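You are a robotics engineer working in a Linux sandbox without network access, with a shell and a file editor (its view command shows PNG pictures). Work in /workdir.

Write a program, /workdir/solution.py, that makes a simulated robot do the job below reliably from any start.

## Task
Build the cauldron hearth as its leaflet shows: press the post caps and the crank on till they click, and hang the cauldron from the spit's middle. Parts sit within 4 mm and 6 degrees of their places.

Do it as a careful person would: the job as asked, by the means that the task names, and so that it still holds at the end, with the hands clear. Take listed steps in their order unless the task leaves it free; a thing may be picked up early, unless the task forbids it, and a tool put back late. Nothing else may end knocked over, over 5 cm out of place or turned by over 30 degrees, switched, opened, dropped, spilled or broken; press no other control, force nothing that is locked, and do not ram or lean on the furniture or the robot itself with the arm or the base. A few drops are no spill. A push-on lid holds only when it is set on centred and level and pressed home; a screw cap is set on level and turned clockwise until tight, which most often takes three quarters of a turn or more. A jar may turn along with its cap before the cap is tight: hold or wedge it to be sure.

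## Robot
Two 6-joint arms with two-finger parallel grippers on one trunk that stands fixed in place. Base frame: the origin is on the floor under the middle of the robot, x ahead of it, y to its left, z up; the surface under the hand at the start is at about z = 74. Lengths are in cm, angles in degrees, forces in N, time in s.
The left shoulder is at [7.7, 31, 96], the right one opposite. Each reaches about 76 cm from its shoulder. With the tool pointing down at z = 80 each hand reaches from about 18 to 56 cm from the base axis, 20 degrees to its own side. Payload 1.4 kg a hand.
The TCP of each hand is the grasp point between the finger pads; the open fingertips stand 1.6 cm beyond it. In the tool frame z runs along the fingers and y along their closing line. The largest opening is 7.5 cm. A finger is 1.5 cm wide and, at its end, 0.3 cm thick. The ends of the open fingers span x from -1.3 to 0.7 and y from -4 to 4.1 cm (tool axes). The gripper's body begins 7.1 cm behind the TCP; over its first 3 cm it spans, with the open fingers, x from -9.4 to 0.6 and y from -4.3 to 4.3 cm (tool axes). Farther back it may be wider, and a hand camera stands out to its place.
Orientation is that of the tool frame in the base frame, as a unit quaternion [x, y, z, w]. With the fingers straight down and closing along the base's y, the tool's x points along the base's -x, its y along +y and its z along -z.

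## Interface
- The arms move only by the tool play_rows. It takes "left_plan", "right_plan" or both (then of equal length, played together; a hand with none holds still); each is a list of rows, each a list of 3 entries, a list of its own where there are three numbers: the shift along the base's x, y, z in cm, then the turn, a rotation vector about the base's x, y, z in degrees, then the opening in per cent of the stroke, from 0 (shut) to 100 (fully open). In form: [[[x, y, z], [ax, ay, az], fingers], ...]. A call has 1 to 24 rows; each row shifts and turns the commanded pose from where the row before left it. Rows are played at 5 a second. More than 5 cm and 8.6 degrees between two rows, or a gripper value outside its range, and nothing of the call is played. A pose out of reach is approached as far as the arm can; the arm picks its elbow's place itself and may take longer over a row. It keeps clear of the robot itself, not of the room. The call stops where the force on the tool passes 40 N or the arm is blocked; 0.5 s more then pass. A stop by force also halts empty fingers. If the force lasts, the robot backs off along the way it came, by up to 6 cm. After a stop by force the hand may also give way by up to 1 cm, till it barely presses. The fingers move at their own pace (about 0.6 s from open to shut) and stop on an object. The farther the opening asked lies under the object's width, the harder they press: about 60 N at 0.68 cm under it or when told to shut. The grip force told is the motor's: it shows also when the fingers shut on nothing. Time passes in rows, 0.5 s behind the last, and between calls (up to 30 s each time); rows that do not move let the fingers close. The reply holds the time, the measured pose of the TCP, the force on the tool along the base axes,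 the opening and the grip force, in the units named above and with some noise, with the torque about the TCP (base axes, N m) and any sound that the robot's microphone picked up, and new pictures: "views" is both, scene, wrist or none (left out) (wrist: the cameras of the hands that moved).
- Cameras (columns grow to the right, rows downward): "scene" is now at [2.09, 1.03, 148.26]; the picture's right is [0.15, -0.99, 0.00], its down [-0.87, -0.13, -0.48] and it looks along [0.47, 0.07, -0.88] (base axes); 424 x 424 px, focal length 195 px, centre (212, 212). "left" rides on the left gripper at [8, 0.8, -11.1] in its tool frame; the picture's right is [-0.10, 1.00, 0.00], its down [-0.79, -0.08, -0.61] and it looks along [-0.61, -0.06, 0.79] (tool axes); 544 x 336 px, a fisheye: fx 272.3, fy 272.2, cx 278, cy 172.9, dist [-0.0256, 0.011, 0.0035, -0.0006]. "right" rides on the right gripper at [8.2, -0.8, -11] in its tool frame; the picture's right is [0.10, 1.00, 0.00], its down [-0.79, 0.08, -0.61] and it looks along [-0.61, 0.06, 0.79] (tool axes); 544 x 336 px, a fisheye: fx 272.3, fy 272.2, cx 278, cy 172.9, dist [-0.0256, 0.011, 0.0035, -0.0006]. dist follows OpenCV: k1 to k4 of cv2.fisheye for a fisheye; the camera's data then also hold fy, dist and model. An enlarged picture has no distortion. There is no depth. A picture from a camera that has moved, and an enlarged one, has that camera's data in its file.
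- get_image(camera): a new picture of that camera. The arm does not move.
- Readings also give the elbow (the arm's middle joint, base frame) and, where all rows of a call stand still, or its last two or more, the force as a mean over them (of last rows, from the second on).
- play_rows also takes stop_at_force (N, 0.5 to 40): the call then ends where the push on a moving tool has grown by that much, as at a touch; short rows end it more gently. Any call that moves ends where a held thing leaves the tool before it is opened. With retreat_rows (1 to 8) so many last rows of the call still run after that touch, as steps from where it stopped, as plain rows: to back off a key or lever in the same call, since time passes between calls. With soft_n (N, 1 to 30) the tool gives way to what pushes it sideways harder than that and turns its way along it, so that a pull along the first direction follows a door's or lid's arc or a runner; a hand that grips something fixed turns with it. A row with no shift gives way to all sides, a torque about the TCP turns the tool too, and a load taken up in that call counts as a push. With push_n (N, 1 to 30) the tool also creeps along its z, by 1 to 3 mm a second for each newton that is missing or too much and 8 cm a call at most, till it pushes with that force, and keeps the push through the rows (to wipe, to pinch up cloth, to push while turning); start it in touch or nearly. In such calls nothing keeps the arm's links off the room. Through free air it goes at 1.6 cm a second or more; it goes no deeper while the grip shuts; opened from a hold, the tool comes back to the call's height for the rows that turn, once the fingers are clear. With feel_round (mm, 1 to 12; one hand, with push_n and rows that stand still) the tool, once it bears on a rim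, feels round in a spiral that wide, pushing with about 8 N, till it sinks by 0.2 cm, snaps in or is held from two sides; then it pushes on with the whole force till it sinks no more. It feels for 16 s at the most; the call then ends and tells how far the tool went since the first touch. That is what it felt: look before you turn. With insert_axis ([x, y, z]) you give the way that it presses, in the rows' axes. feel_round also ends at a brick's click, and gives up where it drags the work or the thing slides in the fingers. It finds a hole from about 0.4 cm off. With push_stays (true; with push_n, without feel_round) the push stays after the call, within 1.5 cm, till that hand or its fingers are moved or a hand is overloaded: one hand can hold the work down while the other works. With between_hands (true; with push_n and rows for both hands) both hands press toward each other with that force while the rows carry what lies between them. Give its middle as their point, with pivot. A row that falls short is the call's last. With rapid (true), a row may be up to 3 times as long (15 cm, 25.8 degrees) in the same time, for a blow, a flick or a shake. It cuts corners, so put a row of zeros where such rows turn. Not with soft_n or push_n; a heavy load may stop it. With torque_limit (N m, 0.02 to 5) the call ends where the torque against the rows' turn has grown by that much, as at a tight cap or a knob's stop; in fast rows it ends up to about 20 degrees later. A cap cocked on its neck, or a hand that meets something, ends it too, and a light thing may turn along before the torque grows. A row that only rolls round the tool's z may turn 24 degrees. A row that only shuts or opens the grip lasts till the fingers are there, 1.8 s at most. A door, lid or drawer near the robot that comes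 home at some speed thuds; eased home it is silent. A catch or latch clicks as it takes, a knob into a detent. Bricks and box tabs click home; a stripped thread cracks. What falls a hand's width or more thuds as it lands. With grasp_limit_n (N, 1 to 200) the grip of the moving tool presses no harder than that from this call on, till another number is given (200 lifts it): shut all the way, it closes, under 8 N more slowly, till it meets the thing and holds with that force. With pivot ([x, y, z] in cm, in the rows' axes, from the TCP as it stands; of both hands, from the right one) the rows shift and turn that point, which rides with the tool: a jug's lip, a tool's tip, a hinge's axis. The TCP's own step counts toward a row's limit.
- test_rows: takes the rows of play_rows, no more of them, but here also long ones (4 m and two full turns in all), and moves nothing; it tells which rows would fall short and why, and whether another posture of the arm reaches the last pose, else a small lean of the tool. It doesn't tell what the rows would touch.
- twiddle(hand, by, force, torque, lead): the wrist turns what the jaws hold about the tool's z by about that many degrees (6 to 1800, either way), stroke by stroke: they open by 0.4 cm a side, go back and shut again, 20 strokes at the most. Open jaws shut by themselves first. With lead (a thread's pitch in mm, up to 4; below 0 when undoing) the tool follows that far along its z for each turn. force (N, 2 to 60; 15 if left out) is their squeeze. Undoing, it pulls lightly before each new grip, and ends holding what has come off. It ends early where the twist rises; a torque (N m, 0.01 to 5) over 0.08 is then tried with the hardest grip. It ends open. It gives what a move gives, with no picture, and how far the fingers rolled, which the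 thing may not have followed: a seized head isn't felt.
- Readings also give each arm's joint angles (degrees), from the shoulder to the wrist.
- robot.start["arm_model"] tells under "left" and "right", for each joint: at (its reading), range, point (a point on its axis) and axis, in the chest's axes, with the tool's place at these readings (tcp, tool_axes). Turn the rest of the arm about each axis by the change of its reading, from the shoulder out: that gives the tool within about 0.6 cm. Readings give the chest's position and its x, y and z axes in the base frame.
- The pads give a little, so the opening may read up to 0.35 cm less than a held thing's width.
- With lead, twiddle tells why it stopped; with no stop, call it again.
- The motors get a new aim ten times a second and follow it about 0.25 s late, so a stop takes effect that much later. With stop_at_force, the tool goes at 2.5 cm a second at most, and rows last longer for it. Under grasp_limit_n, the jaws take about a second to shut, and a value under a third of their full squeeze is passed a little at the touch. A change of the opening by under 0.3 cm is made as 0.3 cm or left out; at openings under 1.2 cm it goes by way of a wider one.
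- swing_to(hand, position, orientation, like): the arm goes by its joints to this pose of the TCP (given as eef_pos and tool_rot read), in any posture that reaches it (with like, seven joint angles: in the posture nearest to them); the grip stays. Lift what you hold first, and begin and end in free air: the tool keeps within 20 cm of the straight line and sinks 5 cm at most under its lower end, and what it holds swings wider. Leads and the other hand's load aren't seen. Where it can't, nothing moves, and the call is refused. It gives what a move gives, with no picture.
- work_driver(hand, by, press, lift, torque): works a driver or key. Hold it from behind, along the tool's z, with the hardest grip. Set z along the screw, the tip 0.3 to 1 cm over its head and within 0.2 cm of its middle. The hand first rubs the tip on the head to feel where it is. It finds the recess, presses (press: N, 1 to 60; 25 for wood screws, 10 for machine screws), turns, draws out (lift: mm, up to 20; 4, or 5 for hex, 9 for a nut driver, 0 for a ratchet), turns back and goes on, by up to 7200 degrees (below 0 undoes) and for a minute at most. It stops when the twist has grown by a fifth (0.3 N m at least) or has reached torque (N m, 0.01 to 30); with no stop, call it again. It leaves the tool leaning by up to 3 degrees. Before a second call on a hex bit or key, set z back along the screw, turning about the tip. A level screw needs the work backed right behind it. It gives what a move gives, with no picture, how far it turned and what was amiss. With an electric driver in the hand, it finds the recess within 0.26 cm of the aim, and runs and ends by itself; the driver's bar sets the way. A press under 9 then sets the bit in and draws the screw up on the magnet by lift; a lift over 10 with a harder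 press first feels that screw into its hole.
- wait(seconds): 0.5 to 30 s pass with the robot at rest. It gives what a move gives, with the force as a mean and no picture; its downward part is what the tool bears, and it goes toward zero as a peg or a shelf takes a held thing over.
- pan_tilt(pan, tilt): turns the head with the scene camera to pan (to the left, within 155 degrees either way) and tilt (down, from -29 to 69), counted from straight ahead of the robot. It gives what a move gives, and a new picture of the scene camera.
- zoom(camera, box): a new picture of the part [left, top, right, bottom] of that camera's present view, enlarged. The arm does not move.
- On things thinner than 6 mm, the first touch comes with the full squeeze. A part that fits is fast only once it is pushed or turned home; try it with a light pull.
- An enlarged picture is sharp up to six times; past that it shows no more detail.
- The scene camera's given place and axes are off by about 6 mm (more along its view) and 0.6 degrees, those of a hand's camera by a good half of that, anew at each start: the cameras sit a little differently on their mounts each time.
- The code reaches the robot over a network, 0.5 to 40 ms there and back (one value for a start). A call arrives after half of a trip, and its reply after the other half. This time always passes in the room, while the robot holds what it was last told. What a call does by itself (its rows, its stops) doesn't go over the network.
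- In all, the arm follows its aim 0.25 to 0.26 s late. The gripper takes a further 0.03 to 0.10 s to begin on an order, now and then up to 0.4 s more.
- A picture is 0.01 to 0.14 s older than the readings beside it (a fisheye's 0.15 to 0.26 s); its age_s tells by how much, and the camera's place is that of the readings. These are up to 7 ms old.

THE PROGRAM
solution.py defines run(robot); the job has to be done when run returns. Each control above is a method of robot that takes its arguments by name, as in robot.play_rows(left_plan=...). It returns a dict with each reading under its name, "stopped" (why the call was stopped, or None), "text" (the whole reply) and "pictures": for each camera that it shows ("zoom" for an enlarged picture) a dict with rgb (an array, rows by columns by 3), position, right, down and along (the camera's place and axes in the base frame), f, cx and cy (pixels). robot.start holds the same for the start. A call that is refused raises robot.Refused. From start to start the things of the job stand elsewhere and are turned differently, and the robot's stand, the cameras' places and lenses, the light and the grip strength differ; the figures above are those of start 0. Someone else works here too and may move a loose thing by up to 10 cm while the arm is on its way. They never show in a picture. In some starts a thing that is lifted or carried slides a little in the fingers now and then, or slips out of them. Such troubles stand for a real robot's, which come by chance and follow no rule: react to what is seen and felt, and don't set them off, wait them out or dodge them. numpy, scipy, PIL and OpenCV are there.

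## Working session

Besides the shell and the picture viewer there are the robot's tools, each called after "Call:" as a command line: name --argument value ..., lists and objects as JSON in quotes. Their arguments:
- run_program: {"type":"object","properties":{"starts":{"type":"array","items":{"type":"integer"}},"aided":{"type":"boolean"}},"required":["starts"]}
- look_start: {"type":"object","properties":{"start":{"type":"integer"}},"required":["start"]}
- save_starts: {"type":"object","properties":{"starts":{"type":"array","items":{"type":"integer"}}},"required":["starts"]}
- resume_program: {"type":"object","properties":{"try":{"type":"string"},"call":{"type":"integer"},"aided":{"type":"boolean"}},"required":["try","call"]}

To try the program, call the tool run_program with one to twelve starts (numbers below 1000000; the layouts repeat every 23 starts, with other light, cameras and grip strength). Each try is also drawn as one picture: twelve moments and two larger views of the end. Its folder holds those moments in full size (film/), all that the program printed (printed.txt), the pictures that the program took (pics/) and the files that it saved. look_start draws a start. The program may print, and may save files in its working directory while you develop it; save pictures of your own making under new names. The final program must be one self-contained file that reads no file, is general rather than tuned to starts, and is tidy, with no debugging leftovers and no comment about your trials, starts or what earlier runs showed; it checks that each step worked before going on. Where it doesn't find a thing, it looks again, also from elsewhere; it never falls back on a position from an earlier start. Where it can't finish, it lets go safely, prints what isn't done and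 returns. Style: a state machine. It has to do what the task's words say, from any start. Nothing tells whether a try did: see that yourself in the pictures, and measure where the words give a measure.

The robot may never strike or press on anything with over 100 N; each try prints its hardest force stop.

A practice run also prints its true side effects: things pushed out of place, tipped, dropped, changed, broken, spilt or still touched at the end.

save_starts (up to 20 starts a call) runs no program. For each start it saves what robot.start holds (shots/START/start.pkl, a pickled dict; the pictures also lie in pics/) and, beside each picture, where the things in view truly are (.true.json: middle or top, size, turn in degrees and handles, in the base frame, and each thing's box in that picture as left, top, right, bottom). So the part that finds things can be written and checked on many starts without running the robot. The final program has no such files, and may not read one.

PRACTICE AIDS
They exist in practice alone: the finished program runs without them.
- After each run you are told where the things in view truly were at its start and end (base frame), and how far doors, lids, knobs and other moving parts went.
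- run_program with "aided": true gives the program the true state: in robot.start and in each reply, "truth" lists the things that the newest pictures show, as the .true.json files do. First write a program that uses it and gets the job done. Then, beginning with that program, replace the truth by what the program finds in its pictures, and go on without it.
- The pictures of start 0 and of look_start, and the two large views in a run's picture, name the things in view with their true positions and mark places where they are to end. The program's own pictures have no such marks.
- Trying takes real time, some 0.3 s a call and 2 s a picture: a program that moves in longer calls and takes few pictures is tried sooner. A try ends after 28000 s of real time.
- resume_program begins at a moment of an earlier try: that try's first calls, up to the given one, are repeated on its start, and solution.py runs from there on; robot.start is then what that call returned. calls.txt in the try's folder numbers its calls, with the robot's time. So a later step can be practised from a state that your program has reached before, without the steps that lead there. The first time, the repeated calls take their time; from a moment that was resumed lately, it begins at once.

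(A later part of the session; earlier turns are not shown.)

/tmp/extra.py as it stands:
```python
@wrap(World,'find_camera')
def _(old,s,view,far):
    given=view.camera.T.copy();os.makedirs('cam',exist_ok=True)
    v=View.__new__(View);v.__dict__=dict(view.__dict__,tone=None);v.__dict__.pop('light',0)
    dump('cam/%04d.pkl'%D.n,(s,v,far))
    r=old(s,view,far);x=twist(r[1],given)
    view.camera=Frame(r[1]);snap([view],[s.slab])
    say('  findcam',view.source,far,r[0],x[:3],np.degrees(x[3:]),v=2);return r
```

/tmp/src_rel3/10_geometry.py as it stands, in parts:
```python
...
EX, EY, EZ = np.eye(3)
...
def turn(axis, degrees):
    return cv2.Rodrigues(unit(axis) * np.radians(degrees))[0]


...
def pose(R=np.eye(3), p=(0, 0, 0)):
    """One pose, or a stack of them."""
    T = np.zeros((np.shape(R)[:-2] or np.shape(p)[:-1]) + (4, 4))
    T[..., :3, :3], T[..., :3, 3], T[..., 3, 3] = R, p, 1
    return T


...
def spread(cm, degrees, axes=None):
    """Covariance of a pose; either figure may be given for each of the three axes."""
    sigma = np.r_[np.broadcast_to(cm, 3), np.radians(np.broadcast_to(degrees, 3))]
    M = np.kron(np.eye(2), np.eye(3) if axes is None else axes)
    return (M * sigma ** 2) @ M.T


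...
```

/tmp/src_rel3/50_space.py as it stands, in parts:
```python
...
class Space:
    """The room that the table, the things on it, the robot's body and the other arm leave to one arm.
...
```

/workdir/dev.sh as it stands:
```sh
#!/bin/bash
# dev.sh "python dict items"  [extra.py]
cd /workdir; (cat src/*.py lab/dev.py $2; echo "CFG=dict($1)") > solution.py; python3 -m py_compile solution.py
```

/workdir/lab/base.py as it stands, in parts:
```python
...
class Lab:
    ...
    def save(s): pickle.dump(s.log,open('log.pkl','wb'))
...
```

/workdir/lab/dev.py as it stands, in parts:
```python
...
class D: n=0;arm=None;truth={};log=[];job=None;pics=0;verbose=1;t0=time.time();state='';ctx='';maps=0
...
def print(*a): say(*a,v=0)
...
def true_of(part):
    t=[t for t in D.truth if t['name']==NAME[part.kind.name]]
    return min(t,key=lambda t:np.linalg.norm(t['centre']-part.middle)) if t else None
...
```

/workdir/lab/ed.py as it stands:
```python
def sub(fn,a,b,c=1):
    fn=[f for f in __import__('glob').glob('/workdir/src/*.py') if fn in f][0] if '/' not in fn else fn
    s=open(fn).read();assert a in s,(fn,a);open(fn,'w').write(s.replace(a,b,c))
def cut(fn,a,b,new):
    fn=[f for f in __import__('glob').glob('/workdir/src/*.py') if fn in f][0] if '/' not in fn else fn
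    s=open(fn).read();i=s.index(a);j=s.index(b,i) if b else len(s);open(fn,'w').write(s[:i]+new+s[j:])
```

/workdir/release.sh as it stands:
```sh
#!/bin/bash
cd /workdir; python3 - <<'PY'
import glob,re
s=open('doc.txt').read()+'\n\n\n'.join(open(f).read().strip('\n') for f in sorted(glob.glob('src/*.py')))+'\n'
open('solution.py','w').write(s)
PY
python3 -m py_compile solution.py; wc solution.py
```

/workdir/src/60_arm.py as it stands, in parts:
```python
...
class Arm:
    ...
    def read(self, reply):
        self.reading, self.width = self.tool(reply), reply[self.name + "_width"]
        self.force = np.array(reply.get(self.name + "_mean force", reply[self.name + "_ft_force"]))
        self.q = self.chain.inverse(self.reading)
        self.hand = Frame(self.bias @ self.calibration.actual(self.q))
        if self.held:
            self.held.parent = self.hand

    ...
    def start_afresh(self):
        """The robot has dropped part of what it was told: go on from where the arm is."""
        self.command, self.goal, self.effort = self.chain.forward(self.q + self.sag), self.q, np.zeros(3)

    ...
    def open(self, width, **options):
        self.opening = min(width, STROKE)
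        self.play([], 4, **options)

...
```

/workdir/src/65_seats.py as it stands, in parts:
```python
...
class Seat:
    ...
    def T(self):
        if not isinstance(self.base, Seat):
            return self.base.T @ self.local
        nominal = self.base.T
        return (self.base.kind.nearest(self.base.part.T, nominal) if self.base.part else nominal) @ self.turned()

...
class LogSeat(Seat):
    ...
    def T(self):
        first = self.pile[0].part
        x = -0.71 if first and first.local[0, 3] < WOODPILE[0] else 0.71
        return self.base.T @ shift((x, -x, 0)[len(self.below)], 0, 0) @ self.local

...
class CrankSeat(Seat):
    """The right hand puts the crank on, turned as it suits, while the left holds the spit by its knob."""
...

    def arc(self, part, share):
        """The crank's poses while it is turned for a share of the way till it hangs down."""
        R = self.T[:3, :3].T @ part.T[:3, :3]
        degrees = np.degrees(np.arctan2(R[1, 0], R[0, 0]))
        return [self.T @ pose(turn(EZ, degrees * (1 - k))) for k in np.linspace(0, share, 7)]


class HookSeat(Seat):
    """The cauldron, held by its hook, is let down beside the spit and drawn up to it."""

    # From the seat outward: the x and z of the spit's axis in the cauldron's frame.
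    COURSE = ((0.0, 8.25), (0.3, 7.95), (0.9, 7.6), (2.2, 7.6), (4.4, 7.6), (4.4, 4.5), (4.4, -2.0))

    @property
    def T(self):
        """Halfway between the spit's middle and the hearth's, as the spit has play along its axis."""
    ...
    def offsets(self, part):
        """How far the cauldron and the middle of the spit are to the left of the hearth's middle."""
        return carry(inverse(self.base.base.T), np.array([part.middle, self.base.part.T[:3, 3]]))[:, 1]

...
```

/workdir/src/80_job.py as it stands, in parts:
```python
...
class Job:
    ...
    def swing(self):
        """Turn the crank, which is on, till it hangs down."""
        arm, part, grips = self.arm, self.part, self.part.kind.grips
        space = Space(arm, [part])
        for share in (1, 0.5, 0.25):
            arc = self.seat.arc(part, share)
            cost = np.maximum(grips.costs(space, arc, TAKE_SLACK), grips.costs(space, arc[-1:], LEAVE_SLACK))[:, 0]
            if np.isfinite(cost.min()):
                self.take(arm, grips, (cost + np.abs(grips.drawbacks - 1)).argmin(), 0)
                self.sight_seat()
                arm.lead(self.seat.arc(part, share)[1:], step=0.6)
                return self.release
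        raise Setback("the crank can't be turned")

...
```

```bash
cd /workdir && python3 - <<'E'
exec(open('lab/ed.py').read())
cut('65_','    def arc(self, part, share):','class HookSeat','''    def arc(self, part, share, past):
        """The crank's poses for a share of its turn to so many degrees past hanging down."""
        R = self.T[:3, :3].T @ part.T[:3, :3]
        degrees = np.degrees(np.arctan2(R[1, 0], R[0, 0]))
        whole = degrees + np.sign(degrees) * past
        return [self.T @ pose(turn(EZ, degrees - k * whole)) for k in np.linspace(0, share, 7)]


''')
sub('80_','''        """Turn the crank, which is on, till it hangs down."""
        arm, part, grips = self.arm, self.part, self.part.kind.grips
        space = Space(arm, [part])
''','''        """Turn the crank, which is on, till it hangs down; with the cauldron on, it rolls back a little when let go."""
        arm, part, grips = self.arm, self.part, self.part.kind.grips
        space, past = Space(arm, [part]), 4 if self.seats[-1].part else 0
''')
sub('80_','arc = self.seat.arc(part, share)','arc = self.seat.arc(part, share, past)')
sub('80_','self.seat.arc(part, share)[1:]','self.seat.arc(part, share, past)[1:]')
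sub('65_','/ 0.26','/ 0.32')
E
ls runs/067_start224/ck | tr '\n' ' ' | grep -o "08[0-9a-z_]*.pkl" | tr '\n' ' '; ls runs/067_start219/ck | tail -4
cat > /tmp/force.py <<'E'
_aw=HookSeat.awry
def _awry(s,part):
    t=true_of(part);sp=true_of(s.base.part)
    print('HOOK',D.state,s.offsets(part),t and np.array(t['centre']),sp and np.array(sp['centre']))
    return _aw(s,part)
HookSeat.awry=_awry
_cw=CrankSeat.awry
def _cawry(s,part):
    r=_cw(s,part);print('CRANK',D.state,r*3.5);return r
CrankSeat.awry=_cawry
def prep219(job,state):
    for a in job.arms: a.bias=pose();a.read(job.robot.start);a.start_afresh();a.opening=a.width
    s=job.seats[-1];s.part.seat=None;s.part.doubt=spread(.2,1);s.part=None
    return job.choose
E
./dev.sh "v=0,resume='/workdir/runs/067_start224/ck/0829_choose.pkl'" /tmp/force.py
```

```text
087_choose.pkl 08_insert.pkl 0800_choose.pkl 0824_recover.pkl 0829_choose.pkl 0891_choose.pkl 085_recover.pkl 0791_choose.pkl
0806_carry.pkl
0808_hang.pkl
0849_choose.pkl
```

Call:
resume_program --try "067_start224" --call 829 --aided true

```text
start 224: the program ran to its end; ended at 2363 s after 486 calls; force stops 0; side effects: none; picture: runs/068_start224/film.png
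truly, at the start (base frame, cm): flame light middle [54.6, 2.7, 76.8], turned -29.0 degrees; fire ring middle [43.4, 27.4, 75.2], turned 138.0 degrees; forked post middle [51.1, 22.0, 83.0], turned -90.0 degrees; forked post middle [51.1, 16.2, 83.0], turned 0.0 degrees; spit bar middle [39.8, -38.0, 76.5], turned -90.0 degrees; big spit gear middle [50.3, -31.9, 77.4], turned 180.0 degrees; little spit gear middle [50.3, -26.4, 76.6], turned 180.0 degrees; hook cauldron middle [50.3, 10.0, 79.9], turned -70.0 degrees; fire log middle [29.5, 1.5, 75.6], turned 178.0 degrees; fire log middle [29.5, -8.0, 75.6], turned 178.0 degrees; fire log middle [29.5, -17.5, 75.6], turned 178.0 degrees; little pumpkin middle [24.7, -20.9, 76.3], turned -64.0 degrees; little toadstool middle [35.0, -26.6, 77.4], turned -22.0 degrees; post cap middle [54.0, 29.6, 75.1], turned 70.0 degrees; post cap middle [24.5, 3.6, 75.8], turned -131.0 degrees; spit crank middle [42.2, -29.0, 75.7], turned 0.0 degrees
truly, at the end (base frame, cm): flame light middle [46.1, -8.0, 78.4], turned -47.0 degrees; fire ring middle [46.0, -8.0, 77.8], turned -180.0 degrees; forked post middle [46.1, -15.5, 83.6], turned -90.0 degrees; forked post middle [46.1, -0.5, 83.6], turned -90.0 degrees; spit bar middle [46.1, -8.3, 90.1], turned 0.0 degrees; big spit gear middle [46.1, -17.0, 90.0], turned -180.0 degrees; little spit gear middle [46.1, -17.8, 90.0], turned -180.0 degrees; hook cauldron middle [46.1, -7.9, 85.9], turned -89.0 degrees; fire log middle [39.7, -1.5, 77.8], turned 52.0 degrees; fire log middle [38.2, -1.5, 77.8], turned 0.0 degrees; fire log middle [38.9, -1.5, 78.9], turned 0.0 degrees; little pumpkin middle [38.9, -17.0, 77.8], turned -156.0 degrees; little toadstool middle [38.5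, -10.9, 78.0], turned -49.0 degrees; post cap middle [46.1, -0.5, 91.9], turned 90.0 degrees; post cap middle [46.1, -15.5, 91.9], turned 90.0 degrees; spit crank middle [46.3, -20.3, 88.7], turned 1.0 degrees
830 CRANK check 11.18
846 CRANK check 10.32
861 CRANK check 5.95
876 CRANK check 5.88
891 CRANK check 5.85
906 CRANK check 3.68
921 CRANK check 6.15
949 CRANK review 6.09
949 setback: the crank has come awry
958 CRANK check 6.02
982 CRANK review 6.27
982 setback: the crank has come awry
991 CRANK check 6.07
1015 CRANK review 5.85
1015 setback: the crank has come awry
1024 CRANK check 6.02
1048 CRANK review 6.08
1048 setback: the crank has come awry
1057 CRANK check 6.12
1081 CRANK review 6.06
1081 setback: the crank has come awry
1090 CRANK check 6.08
1114 CRANK review 5.92
1114 setback: the crank has come awry
1120 CRANK check 5.95
1144 CRANK review 6.28
1144 setback: the crank has come awry
1153 CRANK check 6.03
1177 CRANK review 5.97
1177 setback: the crank has come awry
1183 CRANK check 6.09
1207 CRANK review 6.05
1207 setback: the crank has come awry
1216 CRANK check 6.00
1240 CRANK review 6.09
1240 setback: the crank has come awry
1249 CRANK check 6.08
1273 CRANK review 5.72
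1273 setback: the crank has come awry
1282 CRANK check 6.12
1306 CRANK review 6.16
1306 setback: the crank has come awry
1315 not done: crank
```

```bash
cd /workdir && rm -rf old/src_slide && mv src old/src_slide && cp -r old/src_release_7 src && ./release.sh && cmp solution.py old/release_7.py && cmp solution.py runs/066_start219/solution.py
```

```text
  3198  19634 158920 solution.py
```

Call:
run_program --starts '[234,235,236,237,238,239,240,267,268,271,249]'

```text
start 234: the program ran to its end; ended at 1459 s after 844 calls; force stops 0; side effects: none; picture: runs/069_start234/film.png
truly, at the start (base frame, cm): flame light middle [29.6, 27.9, 76.8], turned 130.0 degrees; fire ring middle [52.8, 45.9, 74.7], turned 58.0 degrees; forked post middle [51.1, 37.0, 83.0], turned -90.0 degrees; forked post middle [51.1, 31.2, 83.0], turned 0.0 degrees; spit bar middle [39.8, -23.0, 76.5], turned -90.0 degrees; big spit gear middle [50.3, -16.9, 77.4], turned 180.0 degrees; little spit gear middle [50.3, -11.4, 76.6], turned 180.0 degrees; hook cauldron middle [44.4, 27.7, 79.9], turned 103.0 degrees; fire log middle [29.5, 16.5, 75.6], turned 177.0 degrees; fire log middle [29.5, 7.0, 75.6], turned 177.0 degrees; fire log middle [29.5, -2.5, 75.6], turned 176.0 degrees; little pumpkin middle [26.3, -17.0, 77.2], turned 176.0 degrees; little toadstool middle [33.9, -16.7, 77.4], turned -113.0 degrees; post cap middle [37.5, 50.7, 75.1], turned 175.0 degrees; post cap middle [35.6, 23.4, 76.0], turned 20.0 degrees; spit crank middle [42.2, -14.0, 75.7], turned 0.0 degrees
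truly, at the end (base frame, cm): flame light middle [46.1, 7.0, 78.4], turned 34.0 degrees; fire ring middle [46.1, 6.9, 77.8], turned 0.0 degrees; forked post middle [46.1, -0.5, 83.6], turned -90.0 degrees; forked post middle [46.1, 14.5, 83.6], turned -90.0 degrees; spit bar middle [46.2, 6.7, 90.1], turned 0.0 degrees; big spit gear middle [46.2, -2.0, 90.0], turned -180.0 degrees; little spit gear middle [46.2, -2.9, 90.0], turned -180.0 degrees; hook cauldron middle [46.2, 7.1, 85.9], turned -90.0 degrees; fire log middle [39.7, 13.4, 77.8], turned 114.0 degrees; fire log middle [38.2, 13.5, 77.8], turned 0.0 degrees; fire log middle [38.9, 13.5, 78.9], turned 178.0 degrees; little pumpkin middle [38.9, -2.0, 77.8], turned 111.0 degrees; little toadstool middle [38.5, 4.0, 78.0], turned -46.0 degrees; post cap middle [46.1, -0.5, 91.9], turned 90.0 degrees; post cap middle [46.1, 14.5, 91.9], turned 90.0 degrees; spit crank middle [46.2, -5.4, 88.7], turned 157.0 degrees
setback: the left arm fell short
setback: the left arm fell short
setback: the left arm fell short
the hearth is built

start 235: the program ran to its end; ended at 1304 s after 742 calls; force stops 0; side effects: none; picture: runs/069_start235/film.png
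truly, at the start (base frame, cm): flame light middle [26.1, 23.4, 76.8], turned 44.0 degrees; fire ring middle [42.5, 35.3, 74.7], turned 5.0 degrees; forked post middle [51.1, 27.0, 83.0], turned -90.0 degrees; forked post middle [51.1, 21.2, 83.0], turned 0.0 degrees; spit bar middle [39.8, -33.0, 76.5], turned -90.0 degrees; big spit gear middle [50.3, -26.9, 77.4], turned 180.0 degrees; little spit gear middle [50.3, -21.4, 76.6], turned 180.0 degrees; hook cauldron middle [47.5, 14.0, 79.9], turned -166.0 degrees; fire log middle [29.5, 6.5, 75.6], turned 177.0 degrees; fire log middle [29.5, -3.0, 75.6], turned 177.0 degrees; fire log middle [29.5, -12.5, 75.6], turned 176.0 degrees; little pumpkin middle [25.4, -23.6, 77.2], turned -148.0 degrees; little toadstool middle [32.7, -19.7, 77.4], turned -157.0 degrees; post cap middle [49.4, 36.6, 75.1], turned -77.0 degrees; post cap middle [35.7, 13.4, 76.0], turned 115.0 degrees; spit crank middle [42.2, -24.0, 75.7], turned 0.0 degrees
truly, at the end (base frame, cm): flame light middle [46.1, -3.0, 78.4], turned 101.0 degrees; fire ring middle [46.2, -3.1, 77.8], turned 30.0 degrees; forked post middle [46.1, -10.5, 83.6], turned -90.0 degrees; forked post middle [46.1, 4.5, 83.6], turned -90.0 degrees; spit bar middle [46.1, -3.3, 90.1], turned 1.0 degrees; big spit gear middle [46.2, -12.0, 90.0], turned -179.0 degrees; little spit gear middle [46.2, -12.8, 90.0], turned -180.0 degrees; hook cauldron middle [46.1, -3.0, 85.9], turned -90.0 degrees; fire log middle [39.6, 3.6, 77.8], turned 115.0 degrees; fire log middle [38.1, 3.4, 77.8], turned 0.0 degrees; fire log middle [38.9, 3.5, 78.9], turned 178.0 degrees; little pumpkin middle [38.9, -12.0, 77.8], turned 143.0 degrees; little toadstool middle [38.5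, -6.0, 78.0], turned -91.0 degrees; post cap middle [46.1, -10.5, 91.9], turned -89.0 degrees; post cap middle [46.1, 4.5, 91.9], turned 90.0 degrees; spit crank middle [46.2, -15.3, 88.7], turned 179.0 degrees
the hearth is built

start 236: the program ran to its end; ended at 1422 s after 787 calls; force stops 0; side effects: none; picture: runs/069_start236/film.png
truly, at the start (base frame, cm): flame light middle [23.8, 17.1, 76.4], turned -25.0 degrees; fire ring middle [42.8, 47.0, 74.7], turned -177.0 degrees; forked post middle [51.1, 32.0, 83.0], turned -90.0 degrees; forked post middle [51.1, 26.2, 83.0], turned 0.0 degrees; spit bar middle [39.8, -28.0, 76.5], turned -90.0 degrees; big spit gear middle [50.3, -21.9, 77.4], turned 180.0 degrees; little spit gear middle [50.3, -16.4, 76.6], turned 180.0 degrees; hook cauldron middle [52.2, 19.8, 79.9], turned 9.0 degrees; fire log middle [29.5, 11.5, 75.6], turned 176.0 degrees; fire log middle [29.5, 2.0, 75.6], turned 176.0 degrees; fire log middle [29.5, -7.5, 75.6], turned 176.0 degrees; little pumpkin middle [26.0, -21.1, 77.2], turned 43.0 degrees; little toadstool middle [24.4, -14.0, 76.5], turned -71.0 degrees; post cap middle [23.5, 34.2, 75.1], turned 105.0 degrees; post cap middle [25.8, 5.4, 76.0], turned 104.0 degrees; spit crank middle [42.2, -19.0, 75.7], turned 0.0 degrees
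truly, at the end (base frame, cm): flame light middle [46.0, 2.0, 78.4], turned -168.0 degrees; fire ring middle [45.9, 2.0, 77.8], turned -165.0 degrees; forked post middle [46.1, -5.5, 83.6], turned -90.0 degrees; forked post middle [46.0, 9.5, 83.6], turned -90.0 degrees; spit bar middle [46.1, 1.7, 90.1], turned 0.0 degrees; big spit gear middle [46.2, -7.0, 90.0], turned -180.0 degrees; little spit gear middle [46.1, -7.9, 90.0], turned -180.0 degrees; hook cauldron middle [46.1, 2.0, 85.9], turned -90.0 degrees; fire log middle [39.6, 8.4, 77.8], turned 113.0 degrees; fire log middle [38.1, 8.4, 77.8], turned 0.0 degrees; fire log middle [38.9, 8.5, 78.9], turned 178.0 degrees; little pumpkin middle [38.8, -7.0, 77.8], turned -23.0 degrees; little toadstool middle [38.4, -1.0, 78.0], turned -29.0 degrees; post cap middle [46.1, -5.5, 91.9], turned 91.0 degrees; post cap middle [46.0, 9.5, 91.9], turned 91.0 degrees; spit crank middle [46.2, -10.3, 88.7], turned 13.0 degrees
the hearth is built

start 237: the program ran to its end; ended at 1450 s after 806 calls; force stops 0; side effects: none; picture: runs/069_start237/film.png
truly, at the start (base frame, cm): flame light middle [35.6, 22.6, 76.8], turned -166.0 degrees; fire ring middle [37.7, 45.0, 74.7], turned 137.0 degrees; forked post middle [51.1, 32.0, 83.0], turned -90.0 degrees; forked post middle [51.1, 26.2, 83.0], turned 0.0 degrees; spit bar middle [39.8, -28.0, 76.5], turned -90.0 degrees; big spit gear middle [50.3, -21.9, 77.4], turned 180.0 degrees; little spit gear middle [50.3, -16.4, 76.6], turned 180.0 degrees; hook cauldron middle [50.3, 20.0, 79.9], turned -70.0 degrees; fire log middle [29.5, 11.5, 75.6], turned 178.0 degrees; fire log middle [29.5, 2.0, 75.6], turned 178.0 degrees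; fire log middle [29.5, -7.5, 75.6], turned 178.0 degrees; little pumpkin middle [24.5, -4.6, 76.3], turned 178.0 degrees; little toadstool middle [34.5, -16.6, 77.4], turned -143.0 degrees; post cap middle [30.6, 21.6, 76.0], turned -85.0 degrees; spit crank middle [42.2, -19.0, 75.7], turned 0.0 degrees; hearth slab middle [43.3, 2.0, 77.2], turned -90.0 degrees
truly, at the end (base frame, cm): flame light middle [46.0, 2.0, 78.4], turned -152.0 degrees; fire ring middle [45.9, 1.9, 77.8], turned 15.0 degrees; forked post middle [46.1, -5.5, 83.6], turned -90.0 degrees; forked post middle [46.1, 9.5, 83.6], turned -90.0 degrees; spit bar middle [46.1, 1.7, 90.1], turned 0.0 degrees; big spit gear middle [46.2, -7.0, 90.0], turned -180.0 degrees; little spit gear middle [46.1, -7.9, 90.0], turned -180.0 degrees; hook cauldron middle [46.2, 2.0, 85.9], turned -90.0 degrees; fire log middle [39.6, 8.6, 77.8], turned 115.0 degrees; fire log middle [38.1, 8.5, 77.8], turned 0.0 degrees; fire log middle [38.9, 8.5, 78.9], turned 177.0 degrees; little pumpkin middle [38.9, -7.0, 77.8], turned 97.0 degrees; little toadstool middle [38.5, -1.0, 78.0], turned -167.0 degrees; post cap middle [46.1, -5.5, 91.9], turned 90.0 degrees; post cap middle [46.1, 9.5, 91.9], turned -91.0 degrees; spit crank middle [46.1, -10.3, 88.7], turned 163.0 degrees
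the hearth is built

start 238: the program ran to its end; ended at 1355 s after 772 calls; force stops 0; side effects: none; picture: runs/069_start238/film.png
truly, at the start (base frame, cm): flame light middle [25.6, 20.8, 76.8], turned 81.0 degrees; fire ring middle [38.8, 28.7, 75.6], turned 14.0 degrees; forked post middle [51.1, 27.0, 83.0], turned -90.0 degrees; forked post middle [51.1, 21.2, 83.0], turned 0.0 degrees; spit bar middle [39.8, -33.0, 76.5], turned -90.0 degrees; big spit gear middle [50.3, -26.9, 77.4], turned -180.0 degrees; little spit gear middle [50.3, -21.4, 76.6], turned 180.0 degrees; hook cauldron middle [50.3, 15.0, 79.9], turned -70.0 degrees; fire log middle [29.5, 6.5, 75.6], turned 179.0 degrees; fire log middle [29.5, -3.0, 75.6], turned 179.0 degrees; fire log middle [29.5, -12.5, 75.6], turned 179.0 degrees; little pumpkin middle [21.3, -22.0, 75.9], turned 48.0 degrees; little toadstool middle [29.0, -28.9, 77.4], turned -4.0 degrees; post cap middle [35.9, 36.0, 75.1], turned -84.0 degrees; post cap middle [33.5, 12.8, 76.0], turned 24.0 degrees; spit crank middle [42.2, -24.0, 75.7], turned 0.0 degrees
truly, at the end (base frame, cm): flame light middle [46.1, -3.0, 78.4], turned 147.0 degrees; fire ring middle [46.1, -3.1, 77.8], turned 44.0 degrees; forked post middle [46.1, -10.5, 83.6], turned -90.0 degrees; forked post middle [46.1, 4.5, 83.6], turned -90.0 degrees; spit bar middle [46.1, -3.5, 90.1], turned 0.0 degrees; big spit gear middle [46.2, -12.2, 90.0], turned -180.0 degrees; little spit gear middle [46.2, -13.1, 90.0], turned -180.0 degrees; hook cauldron middle [46.1, -3.0, 85.9], turned -90.0 degrees; fire log middle [39.6, 3.5, 77.8], turned 171.0 degrees; fire log middle [38.1, 3.5, 77.8], turned 0.0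 degrees; fire log middle [38.9, 3.7, 78.9], turned 119.0 degrees; little pumpkin middle [38.9, -12.0, 77.8], turned -68.0 degrees; little toadstool middle [38.5, -6.0, 78.0], turned -46.0 degrees; post cap middle [46.1, -10.5, 91.9], turned 90.0 degrees; post cap middle [46.1, 4.6, 91.9], turned 89.0 degrees; spit crank middle [46.2, -15.5, 88.7], turned 4.0 degrees
the hearth is built

start 239: the program ran to its end; ended at 1435 s after 806 calls; force stops 0; side effects: none; picture: runs/069_start239/film.png
truly, at the start (base frame, cm): flame light middle [47.2, 33.2, 76.8], turned 78.0 degrees; fire ring middle [62.2, 45.6, 74.7], turned 112.0 degrees; forked post middle [56.1, 37.0, 83.0], turned -90.0 degrees; forked post middle [56.1, 31.2, 83.0], turned 0.0 degrees; spit bar middle [44.8, -23.0, 76.5], turned -90.0 degrees; big spit gear middle [55.3, -16.9, 77.4], turned 180.0 degrees; little spit gear middle [55.3, -11.4, 76.6], turned 180.0 degrees; hook cauldron middle [48.7, 24.6, 79.9], turned 124.0 degrees; fire log middle [34.5, 16.5, 75.6], turned 177.0 degrees; fire log middle [34.5, 7.0, 75.6], turned 177.0 degrees; fire log middle [34.5, -2.5, 75.6], turned 177.0 degrees; little pumpkin middle [31.9, -10.5, 77.2], turned -113.0 degrees; little toadstool middle [32.6, -16.4, 77.4], turned 162.0 degrees; post cap middle [30.9, 36.9, 76.0], turned 126.0 degrees; post cap middle [38.6, 22.7, 76.0], turned 89.0 degrees; spit crank middle [47.2, -14.0, 75.7], turned 0.0 degrees
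truly, at the end (base frame, cm): flame light middle [51.1, 7.0, 78.4], turned 48.0 degrees; fire ring middle [51.1, 6.9, 77.8], turned 60.0 degrees; forked post middle [51.1, -0.5, 83.6], turned -90.0 degrees; forked post middle [51.1, 14.5, 83.6], turned -90.0 degrees; spit bar middle [51.1, 6.6, 90.1], turned 0.0 degrees; big spit gear middle [51.1, -2.1, 90.0], turned 180.0 degrees; little spit gear middle [51.1, -2.9, 90.0], turned 180.0 degrees; hook cauldron middle [51.1, 7.1, 85.9], turned -91.0 degrees; fire log middle [44.6, 13.5, 77.8], turned 115.0 degrees; fire log middle [43.1, 13.4, 77.8], turned 0.0 degrees; fire log middle [43.9, 13.6, 78.9], turned 178.0 degrees; little pumpkin middle [43.9, -2.0, 77.8], turned -112.0 degrees; little toadstool middle [43.5, 4.0, 78.0], turned 120.0 degrees; post cap middle [51.1, -0.4, 91.9], turned 89.0 degrees; post cap middle [51.1, 14.5, 91.9], turned 89.0 degrees; spit crank middle [51.1, -5.4, 88.7], turned 1.0 degrees
the hearth is built

start 240: the program ran to its end; ended at 1325 s after 739 calls; force stops 0; side effects: none; picture: runs/069_start240/film.png
truly, at the start (base frame, cm): flame light middle [42.2, 20.7, 76.8], turned -131.0 degrees; fire ring middle [39.5, 32.3, 75.2], turned -85.0 degrees; forked post middle [51.1, 27.0, 83.0], turned -90.0 degrees; forked post middle [51.1, 21.2, 83.0], turned 0.0 degrees; spit bar middle [39.8, -33.0, 76.5], turned -90.0 degrees; big spit gear middle [50.3, -26.9, 77.4], turned 180.0 degrees; little spit gear middle [50.3, -21.4, 76.6], turned 180.0 degrees; hook cauldron middle [50.3, 15.0, 79.9], turned -70.0 degrees; fire log middle [29.5, 6.5, 75.6], turned 178.0 degrees; fire log middle [29.5, -3.0, 75.6], turned 177.0 degrees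; fire log middle [29.5, -12.5, 75.6], turned 177.0 degrees; little pumpkin middle [33.0, -25.9, 77.2], turned 114.0 degrees; little toadstool middle [54.1, -32.1, 77.4], turned 161.0 degrees; post cap middle [31.0, 40.1, 75.1], turned 113.0 degrees; post cap middle [56.0, 7.2, 75.8], turned -107.0 degrees; spit crank middle [42.2, -24.0, 75.7], turned 0.0 degrees
truly, at the end (base frame, cm): flame light middle [46.1, -3.0, 78.4], turned -171.0 degrees; fire ring middle [46.0, -3.1, 77.8], turned 165.0 degrees; forked post middle [46.1, -10.5, 83.6], turned -90.0 degrees; forked post middle [46.1, 4.5, 83.6], turned -90.0 degrees; spit bar middle [46.1, -3.4, 90.1], turned 0.0 degrees; big spit gear middle [46.1, -12.1, 90.0], turned 180.0 degrees; little spit gear middle [46.1, -13.0, 90.0], turned 180.0 degrees; hook cauldron middle [46.1, -2.8, 85.9], turned -90.0 degrees; fire log middle [39.6, 3.5, 77.8], turned 22.0 degrees; fire log middle [38.1, 3.5, 77.8], turned 46.0 degrees; fire log middle [38.9, 3.5, 78.9], turned 180.0 degrees; little pumpkin middle [38.9, -12.0, 77.8], turned 97.0 degrees; little toadstool middle [38.5, -6.0, 78.0], turned -151.0 degrees; post cap middle [46.1, 4.6, 91.9], turned 90.0 degrees; post cap middle [46.1, -10.5, 91.9], turned -90.0 degrees; spit crank middle [46.1, -15.4, 88.7], turned 6.0 degrees
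the hearth is built

start 267: the program ran to its end; ended at 1454 s after 869 calls; force stops 0; side effects: none; picture: runs/069_start267/film.png
truly, at the start (base frame, cm): flame light middle [45.1, 22.8, 76.8], turned 126.0 degrees; fire ring middle [41.2, 47.2, 74.7], turned 80.0 degrees; forked post middle [61.1, 37.0, 83.0], turned -90.0 degrees; forked post middle [61.1, 31.2, 83.0], turned 0.0 degrees; spit bar middle [49.8, -23.0, 76.5], turned -90.0 degrees; hook cauldron middle [60.3, 25.0, 79.9], turned -70.0 degrees; fire log middle [39.5, 16.5, 75.6], turned 177.0 degrees; fire log middle [39.5, 7.0, 75.6], turned 177.0 degrees; fire log middle [39.5, -2.5, 75.6], turned 177.0 degrees; little pumpkin middle [51.1, -8.6, 77.2], turned 166.0 degrees; little toadstool middle [45.7, -14.9, 77.4], turned -115.0 degrees; post cap middle [65.8, 45.9, 75.1], turned 27.0 degrees; post cap middle [45.7, 31.3, 76.0], turned 29.0 degrees; spit crank middle [52.2, -14.0, 75.7], turned 0.0 degrees; cauldron hearth board middle [50.3, 7.0, 75.4], turned -90.0 degrees; hearth slab middle [53.3, 7.0, 77.2], turned -90.0 degrees
truly, at the end (base frame, cm): flame light middle [56.1, 7.0, 78.4], turned 125.0 degrees; fire ring middle [56.1, 6.9, 77.8], turned -44.0 degrees; forked post middle [56.1, -0.5, 83.6], turned -90.0 degrees; forked post middle [56.1, 14.5, 83.6], turned -90.0 degrees; spit bar middle [56.2, 6.7, 90.1], turned 0.0 degrees; big spit gear middle [56.2, -2.0, 90.0], turned -180.0 degrees; little spit gear middle [56.2, -2.9, 90.0], turned -1.0 degrees; hook cauldron middle [56.1, 7.1, 85.9], turned -90.0 degrees; fire log middle [49.7, 13.4, 77.8], turned 47.0 degrees; fire log middle [48.2, 13.5, 77.8], turned 22.0 degrees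; fire log middle [48.9, 13.4, 78.9], turned 88.0 degrees; little pumpkin middle [48.9, -2.0, 77.8], turned 67.0 degrees; little toadstool middle [48.5, 4.0, 78.0], turned -129.0 degrees; post cap middle [56.1, -0.5, 91.9], turned 88.0 degrees; post cap middle [56.1, 14.5, 91.9], turned 90.0 degrees; spit crank middle [56.1, -5.3, 88.7], turned 178.0 degrees
the hearth is built

start 268: the program ran to its end; ended at 1628 s after 903 calls; force stops 0; side effects: none; picture: runs/069_start268/film.png
truly, at the start (base frame, cm): flame light middle [39.2, 29.9, 76.8], turned -166.0 degrees; fire ring middle [44.4, 43.0, 75.6], turned 83.0 degrees; forked post middle [61.1, 42.0, 83.0], turned -90.0 degrees; forked post middle [61.1, 36.2, 83.0], turned 0.0 degrees; spit bar middle [49.8, -18.0, 76.5], turned -90.0 degrees; big spit gear middle [60.3, -11.9, 77.4], turned 180.0 degrees; little spit gear middle [60.3, -6.4, 76.6], turned 180.0 degrees; hook cauldron middle [55.1, 29.7, 79.9], turned 43.0 degrees; fire log middle [39.5, 21.5, 75.6], turned 178.0 degrees; fire log middle [39.5, 12.0, 75.6], turned 178.0 degrees; fire log middle [39.5, 2.5, 75.6], turned 178.0 degrees; little pumpkin middle [44.0, -6.5, 77.2], turned -123.0 degrees; little toadstool middle [37.8, -11.5, 77.4], turned -177.0 degrees; post cap middle [61.1, 48.1, 74.8], turned -102.0 degrees; post cap middle [44.4, 29.5, 76.0], turned -108.0 degrees; spit crank middle [52.2, -9.0, 75.7], turned 0.0 degrees
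truly, at the end (base frame, cm): flame light middle [56.0, 12.0, 78.4], turned 168.0 degrees; fire ring middle [56.0, 12.0, 77.8], turned 90.0 degrees; forked post middle [56.1, 4.5, 83.6], turned -90.0 degrees; forked post middle [56.1, 19.5, 83.6], turned -90.0 degrees; spit bar middle [56.1, 11.6, 90.1], turned 0.0 degrees; big spit gear middle [56.1, 2.9, 90.0], turned -180.0 degrees; little spit gear middle [56.1, 2.1, 90.0], turned -180.0 degrees; hook cauldron middle [56.1, 12.0, 85.9], turned -90.0 degrees; fire log middle [49.6, 18.4, 77.8], turned 114.0 degrees; fire log middle [48.1, 18.4, 77.8], turned 0.0 degrees; fire log middle [48.9, 18.5, 78.9], turned 178.0 degrees; little pumpkin middle [48.9, 3.0, 77.8], turned -113.0 degrees; little toadstool middle [48.5, 9.0, 78.0], turned -165.0 degrees; post cap middle [56.1, 4.5, 91.9], turned -90.0 degrees; post cap middle [56.1, 19.5, 91.9], turned -91.0 degrees; spit crank middle [56.1, -0.5, 88.7], turned 178.0 degrees
setback: the big gear has slipped from the fingers
setback: stopped in row 7 (right hand): the held thing left the tool; the commanded pose is now the measured one
the hearth is built

start 271: the program ran to its end; ended at 1360 s after 797 calls; force stops 0; side effects: none; picture: runs/069_start271/film.png
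truly, at the start (base frame, cm): flame light middle [33.8, 5.8, 76.4], turned -156.0 degrees; fire ring middle [51.4, 46.3, 74.7], turned 102.0 degrees; forked post middle [61.1, 37.0, 83.0], turned -90.0 degrees; forked post middle [61.1, 31.2, 83.0], turned 0.0 degrees; spit bar middle [49.8, -23.0, 76.5], turned -90.0 degrees; big spit gear middle [60.3, -16.9, 77.4], turned 180.0 degrees; little spit gear middle [60.3, -11.4, 76.6], turned 180.0 degrees; hook cauldron middle [60.3, 25.0, 79.9], turned -70.0 degrees; fire log middle [39.5, 16.5, 75.6], turned 178.0 degrees; fire log middle [39.5, 7.0, 75.6], turned 178.0 degrees; fire log middle [39.5, -2.5, 75.6], turned 178.0 degrees; little pumpkin middle [34.4, 0.1, 76.3], turned 1.0 degrees; little toadstool middle [34.5, -16.8, 76.5], turned -96.0 degrees; post cap middle [39.0, 38.3, 76.0], turned -168.0 degrees; post cap middle [53.0, 28.0, 76.0], turned 121.0 degrees; spit crank middle [52.2, -14.0, 75.7], turned 0.0 degrees
truly, at the end (base frame, cm): flame light middle [56.0, 7.0, 78.4], turned -56.0 degrees; fire ring middle [56.1, 7.0, 77.8], turned 60.0 degrees; forked post middle [56.1, -0.5, 83.6], turned -90.0 degrees; forked post middle [56.1, 14.5, 83.6], turned -90.0 degrees; spit bar middle [56.1, 6.7, 90.1], turned 0.0 degrees; big spit gear middle [56.2, -2.0, 90.0], turned -180.0 degrees; little spit gear middle [56.2, -2.9, 90.0], turned 0.0 degrees; hook cauldron middle [56.1, 7.0, 85.9], turned -90.0 degrees; fire log middle [49.6, 13.5, 77.8], turned 53.0 degrees; fire log middle [48.1, 13.6, 77.8], turned 144.0 degrees; fire log middle [48.9, 13.4, 78.9], turned 105.0 degrees; little pumpkin middle [48.9, -2.0, 77.8], turned 8.0 degrees; little toadstool middle [48.5, 4.0, 78.0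], turned -131.0 degrees; post cap middle [56.1, 14.5, 91.9], turned 90.0 degrees; post cap middle [56.1, -0.5, 91.9], turned 91.0 degrees; spit crank middle [56.2, -5.3, 88.7], turned 179.0 degrees
setback: stopped in row 4 (left hand): the held thing left the tool; the commanded pose is now the measured one
the hearth is built

start 249: the program ran to its end; ended at 1564 s after 880 calls; force stops 0; side effects: none; picture: runs/069_start249/film.png
truly, at the start (base frame, cm): flame light middle [49.2, 8.6, 76.8], turned -80.0 degrees; fire ring middle [48.2, 23.2, 75.6], turned 30.0 degrees; forked post middle [61.1, 22.0, 83.0], turned -90.0 degrees; forked post middle [61.1, 16.2, 83.0], turned 0.0 degrees; spit bar middle [49.8, -38.0, 76.5], turned -90.0 degrees; big spit gear middle [60.3, -31.9, 77.4], turned 180.0 degrees; little spit gear middle [60.3, -26.4, 76.6], turned 180.0 degrees; hook cauldron middle [60.3, 10.0, 79.9], turned -70.0 degrees; fire log middle [39.5, 1.5, 75.6], turned 178.0 degrees; fire log middle [39.5, -8.0, 75.6], turned 178.0 degrees; fire log middle [39.5, -17.5, 75.6], turned 178.0 degrees; little pumpkin middle [35.5, -27.0, 77.2], turned -66.0 degrees; little toadstool middle [37.7, -33.8, 77.4], turned 126.0 degrees; post cap middle [56.4, 33.6, 75.1], turned 38.0 degrees; post cap middle [35.4, 10.6, 76.0], turned 53.0 degrees; spit crank middle [52.2, -29.0, 75.7], turned 0.0 degrees
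truly, at the end (base frame, cm): flame light middle [56.0, -8.0, 78.4], turned -93.0 degrees; fire ring middle [56.1, -8.1, 77.8], turned 61.0 degrees; forked post middle [56.1, -15.5, 83.6], turned -90.0 degrees; forked post middle [56.1, -0.5, 83.6], turned -90.0 degrees; spit bar middle [56.1, -8.5, 90.1], turned 14.0 degrees; big spit gear middle [56.2, -17.2, 90.0], turned -180.0 degrees; little spit gear middle [56.2, -18.0, 90.0], turned 4.0 degrees; hook cauldron middle [56.1, -7.8, 85.9], turned -89.0 degrees; fire log middle [49.6, -1.4, 77.8], turned 0.0 degrees; fire log middle [48.2, -1.4, 77.8], turned 0.0 degrees; fire log middle [48.9, -1.6, 78.9], turned 179.0 degrees; little pumpkin middle [48.9, -17.0, 77.8], turned -7.0 degrees; little toadstool middle [48.5, -11.0, 78.0], turned 134.0 degrees; post cap middle [56.1, -15.5, 91.9], turned -90.0 degrees; post cap middle [56.1, -0.5, 91.9], turned 90.0 degrees; spit crank middle [56.2, -20.5, 88.7], turned 178.0 degrees
setback: the log isn't where it was
setback: the log doesn't sit right
the hearth is built
```

```bash
cd /workdir; grep -n "def gear_shape" -A10 src/30_kit.py; grep -n "gear" src/30_kit.py | tail -5; python3 - <<'E'
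import glob
from PIL import Image,ImageDraw
o=Image.new('RGB',(1320,990))
for c,s in enumerate((239,267,271,249)):
    fs=sorted(glob.glob(f'runs/069_start{s}/pics/*_zoom.png'),key=lambda f:int(f.split('/')[-1].split('_')[0]))[-4:-1]
    for r,f in enumerate(fs):
        im=Image.open(f).convert('RGB').resize((330,330));ImageDraw.Draw(im).text((4,4),f'{s} '+f.split('/')[-1],fill=(255,255,0));o.paste(im,(330*c,330*r))
o.save('/tmp/o.png')
E
cmp solution.py old/release_7.py && head -22 solution.py && grep -n -i "open(\|pickle\|trial\|start [0-9]\|debug\|TODO" solution.py | head
```

```text
98:def gear_shape(tip, teeth, colour):
99-    """The hub and the toothed rim; the spokes are left out."""
100-    faces, root, window = (-0.395, 0.395), tip - 0.25, tip - 0.74
101-    tooth = [(root - 0.03, -0.18), (root - 0.03, 0.18), (tip, -0.075), (tip, 0.075)]
102-    solids = band([(r, z) for r in (window, root) for z in faces], colour, teeth)
103-    solids += [lathe([(0.75, z) for z in faces], colour, n=20)]
104-    solids += [prism(tooth, faces, colour, pose(turn(EZ, 360 * (i + 0.5) / teeth))) for i in range(teeth)]
105-    return Shape(solids, [m for z in faces for m in mark(circle(0.44, z, 16), np.sign(z) * EZ)])
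106-
107-
108-def crank_shape():
98:def gear_shape(tip, teeth, colour):
196:    def gear(name, tip, teeth, colour):
198:        return Kind(name, gear_shape(tip, teeth, colour), colour, both_ways, [EZ, EY],
222:        gear("big gear", 2.595, 28, "brass"),
223:        gear("little gear", 1.795, 20, "copper"),
"""Builds the cauldron hearth in the order of its leaflet.

The head's camera finds the slab and the loose parts; each hand's camera then learns, from views of the slab,
how far its arm's readings are off. Every part is found by fitting its shape to colours and edges,
taken with a grip that also suits its seat, brought there under the camera's eye, pushed home (the caps and
the crank till they click) and looked at once it is let go. Class Job is the state machine.
Lengths are in cm, angles in degrees, forces in N; poses are 4 x 4 matrices.
"""

from contextlib import suppress
from functools import cached_property
from itertools import chain

import cv2
import numpy as np
from scipy.linalg import block_diag
from scipy.sparse.csgraph import dijkstra
from scipy.spatial import ConvexHull, cKDTree
from scipy.spatial.transform import Rotation


# ---------------------------------------------------------------- geometry
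1914:    def open(self, width, **options):
1922:                self.open(width + TAKE_SLACK + 0.2)
1924:            self.open(0, grasp_limit_n=SQUEEZE)
2701:        arm.open(width + TAKE_SLACK)
2741:            arm.open(max(width + LEAVE_SLACK, arm.width + 0.4))
2987:        arm.open(STROKE)
2994:        arm.open(0, grasp_limit_n=10)
```

View /tmp/o.png

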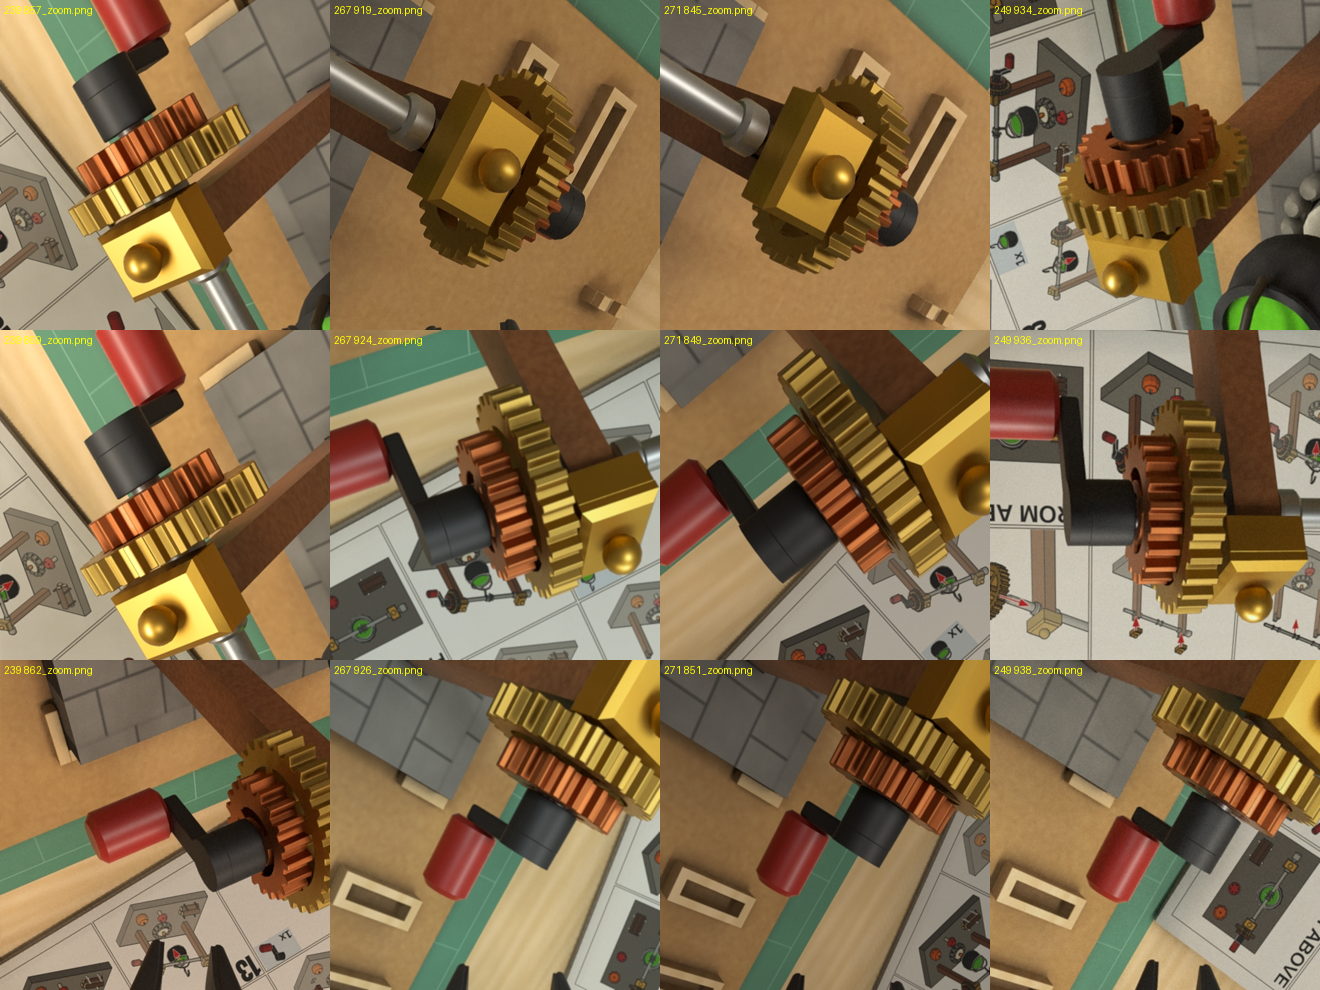

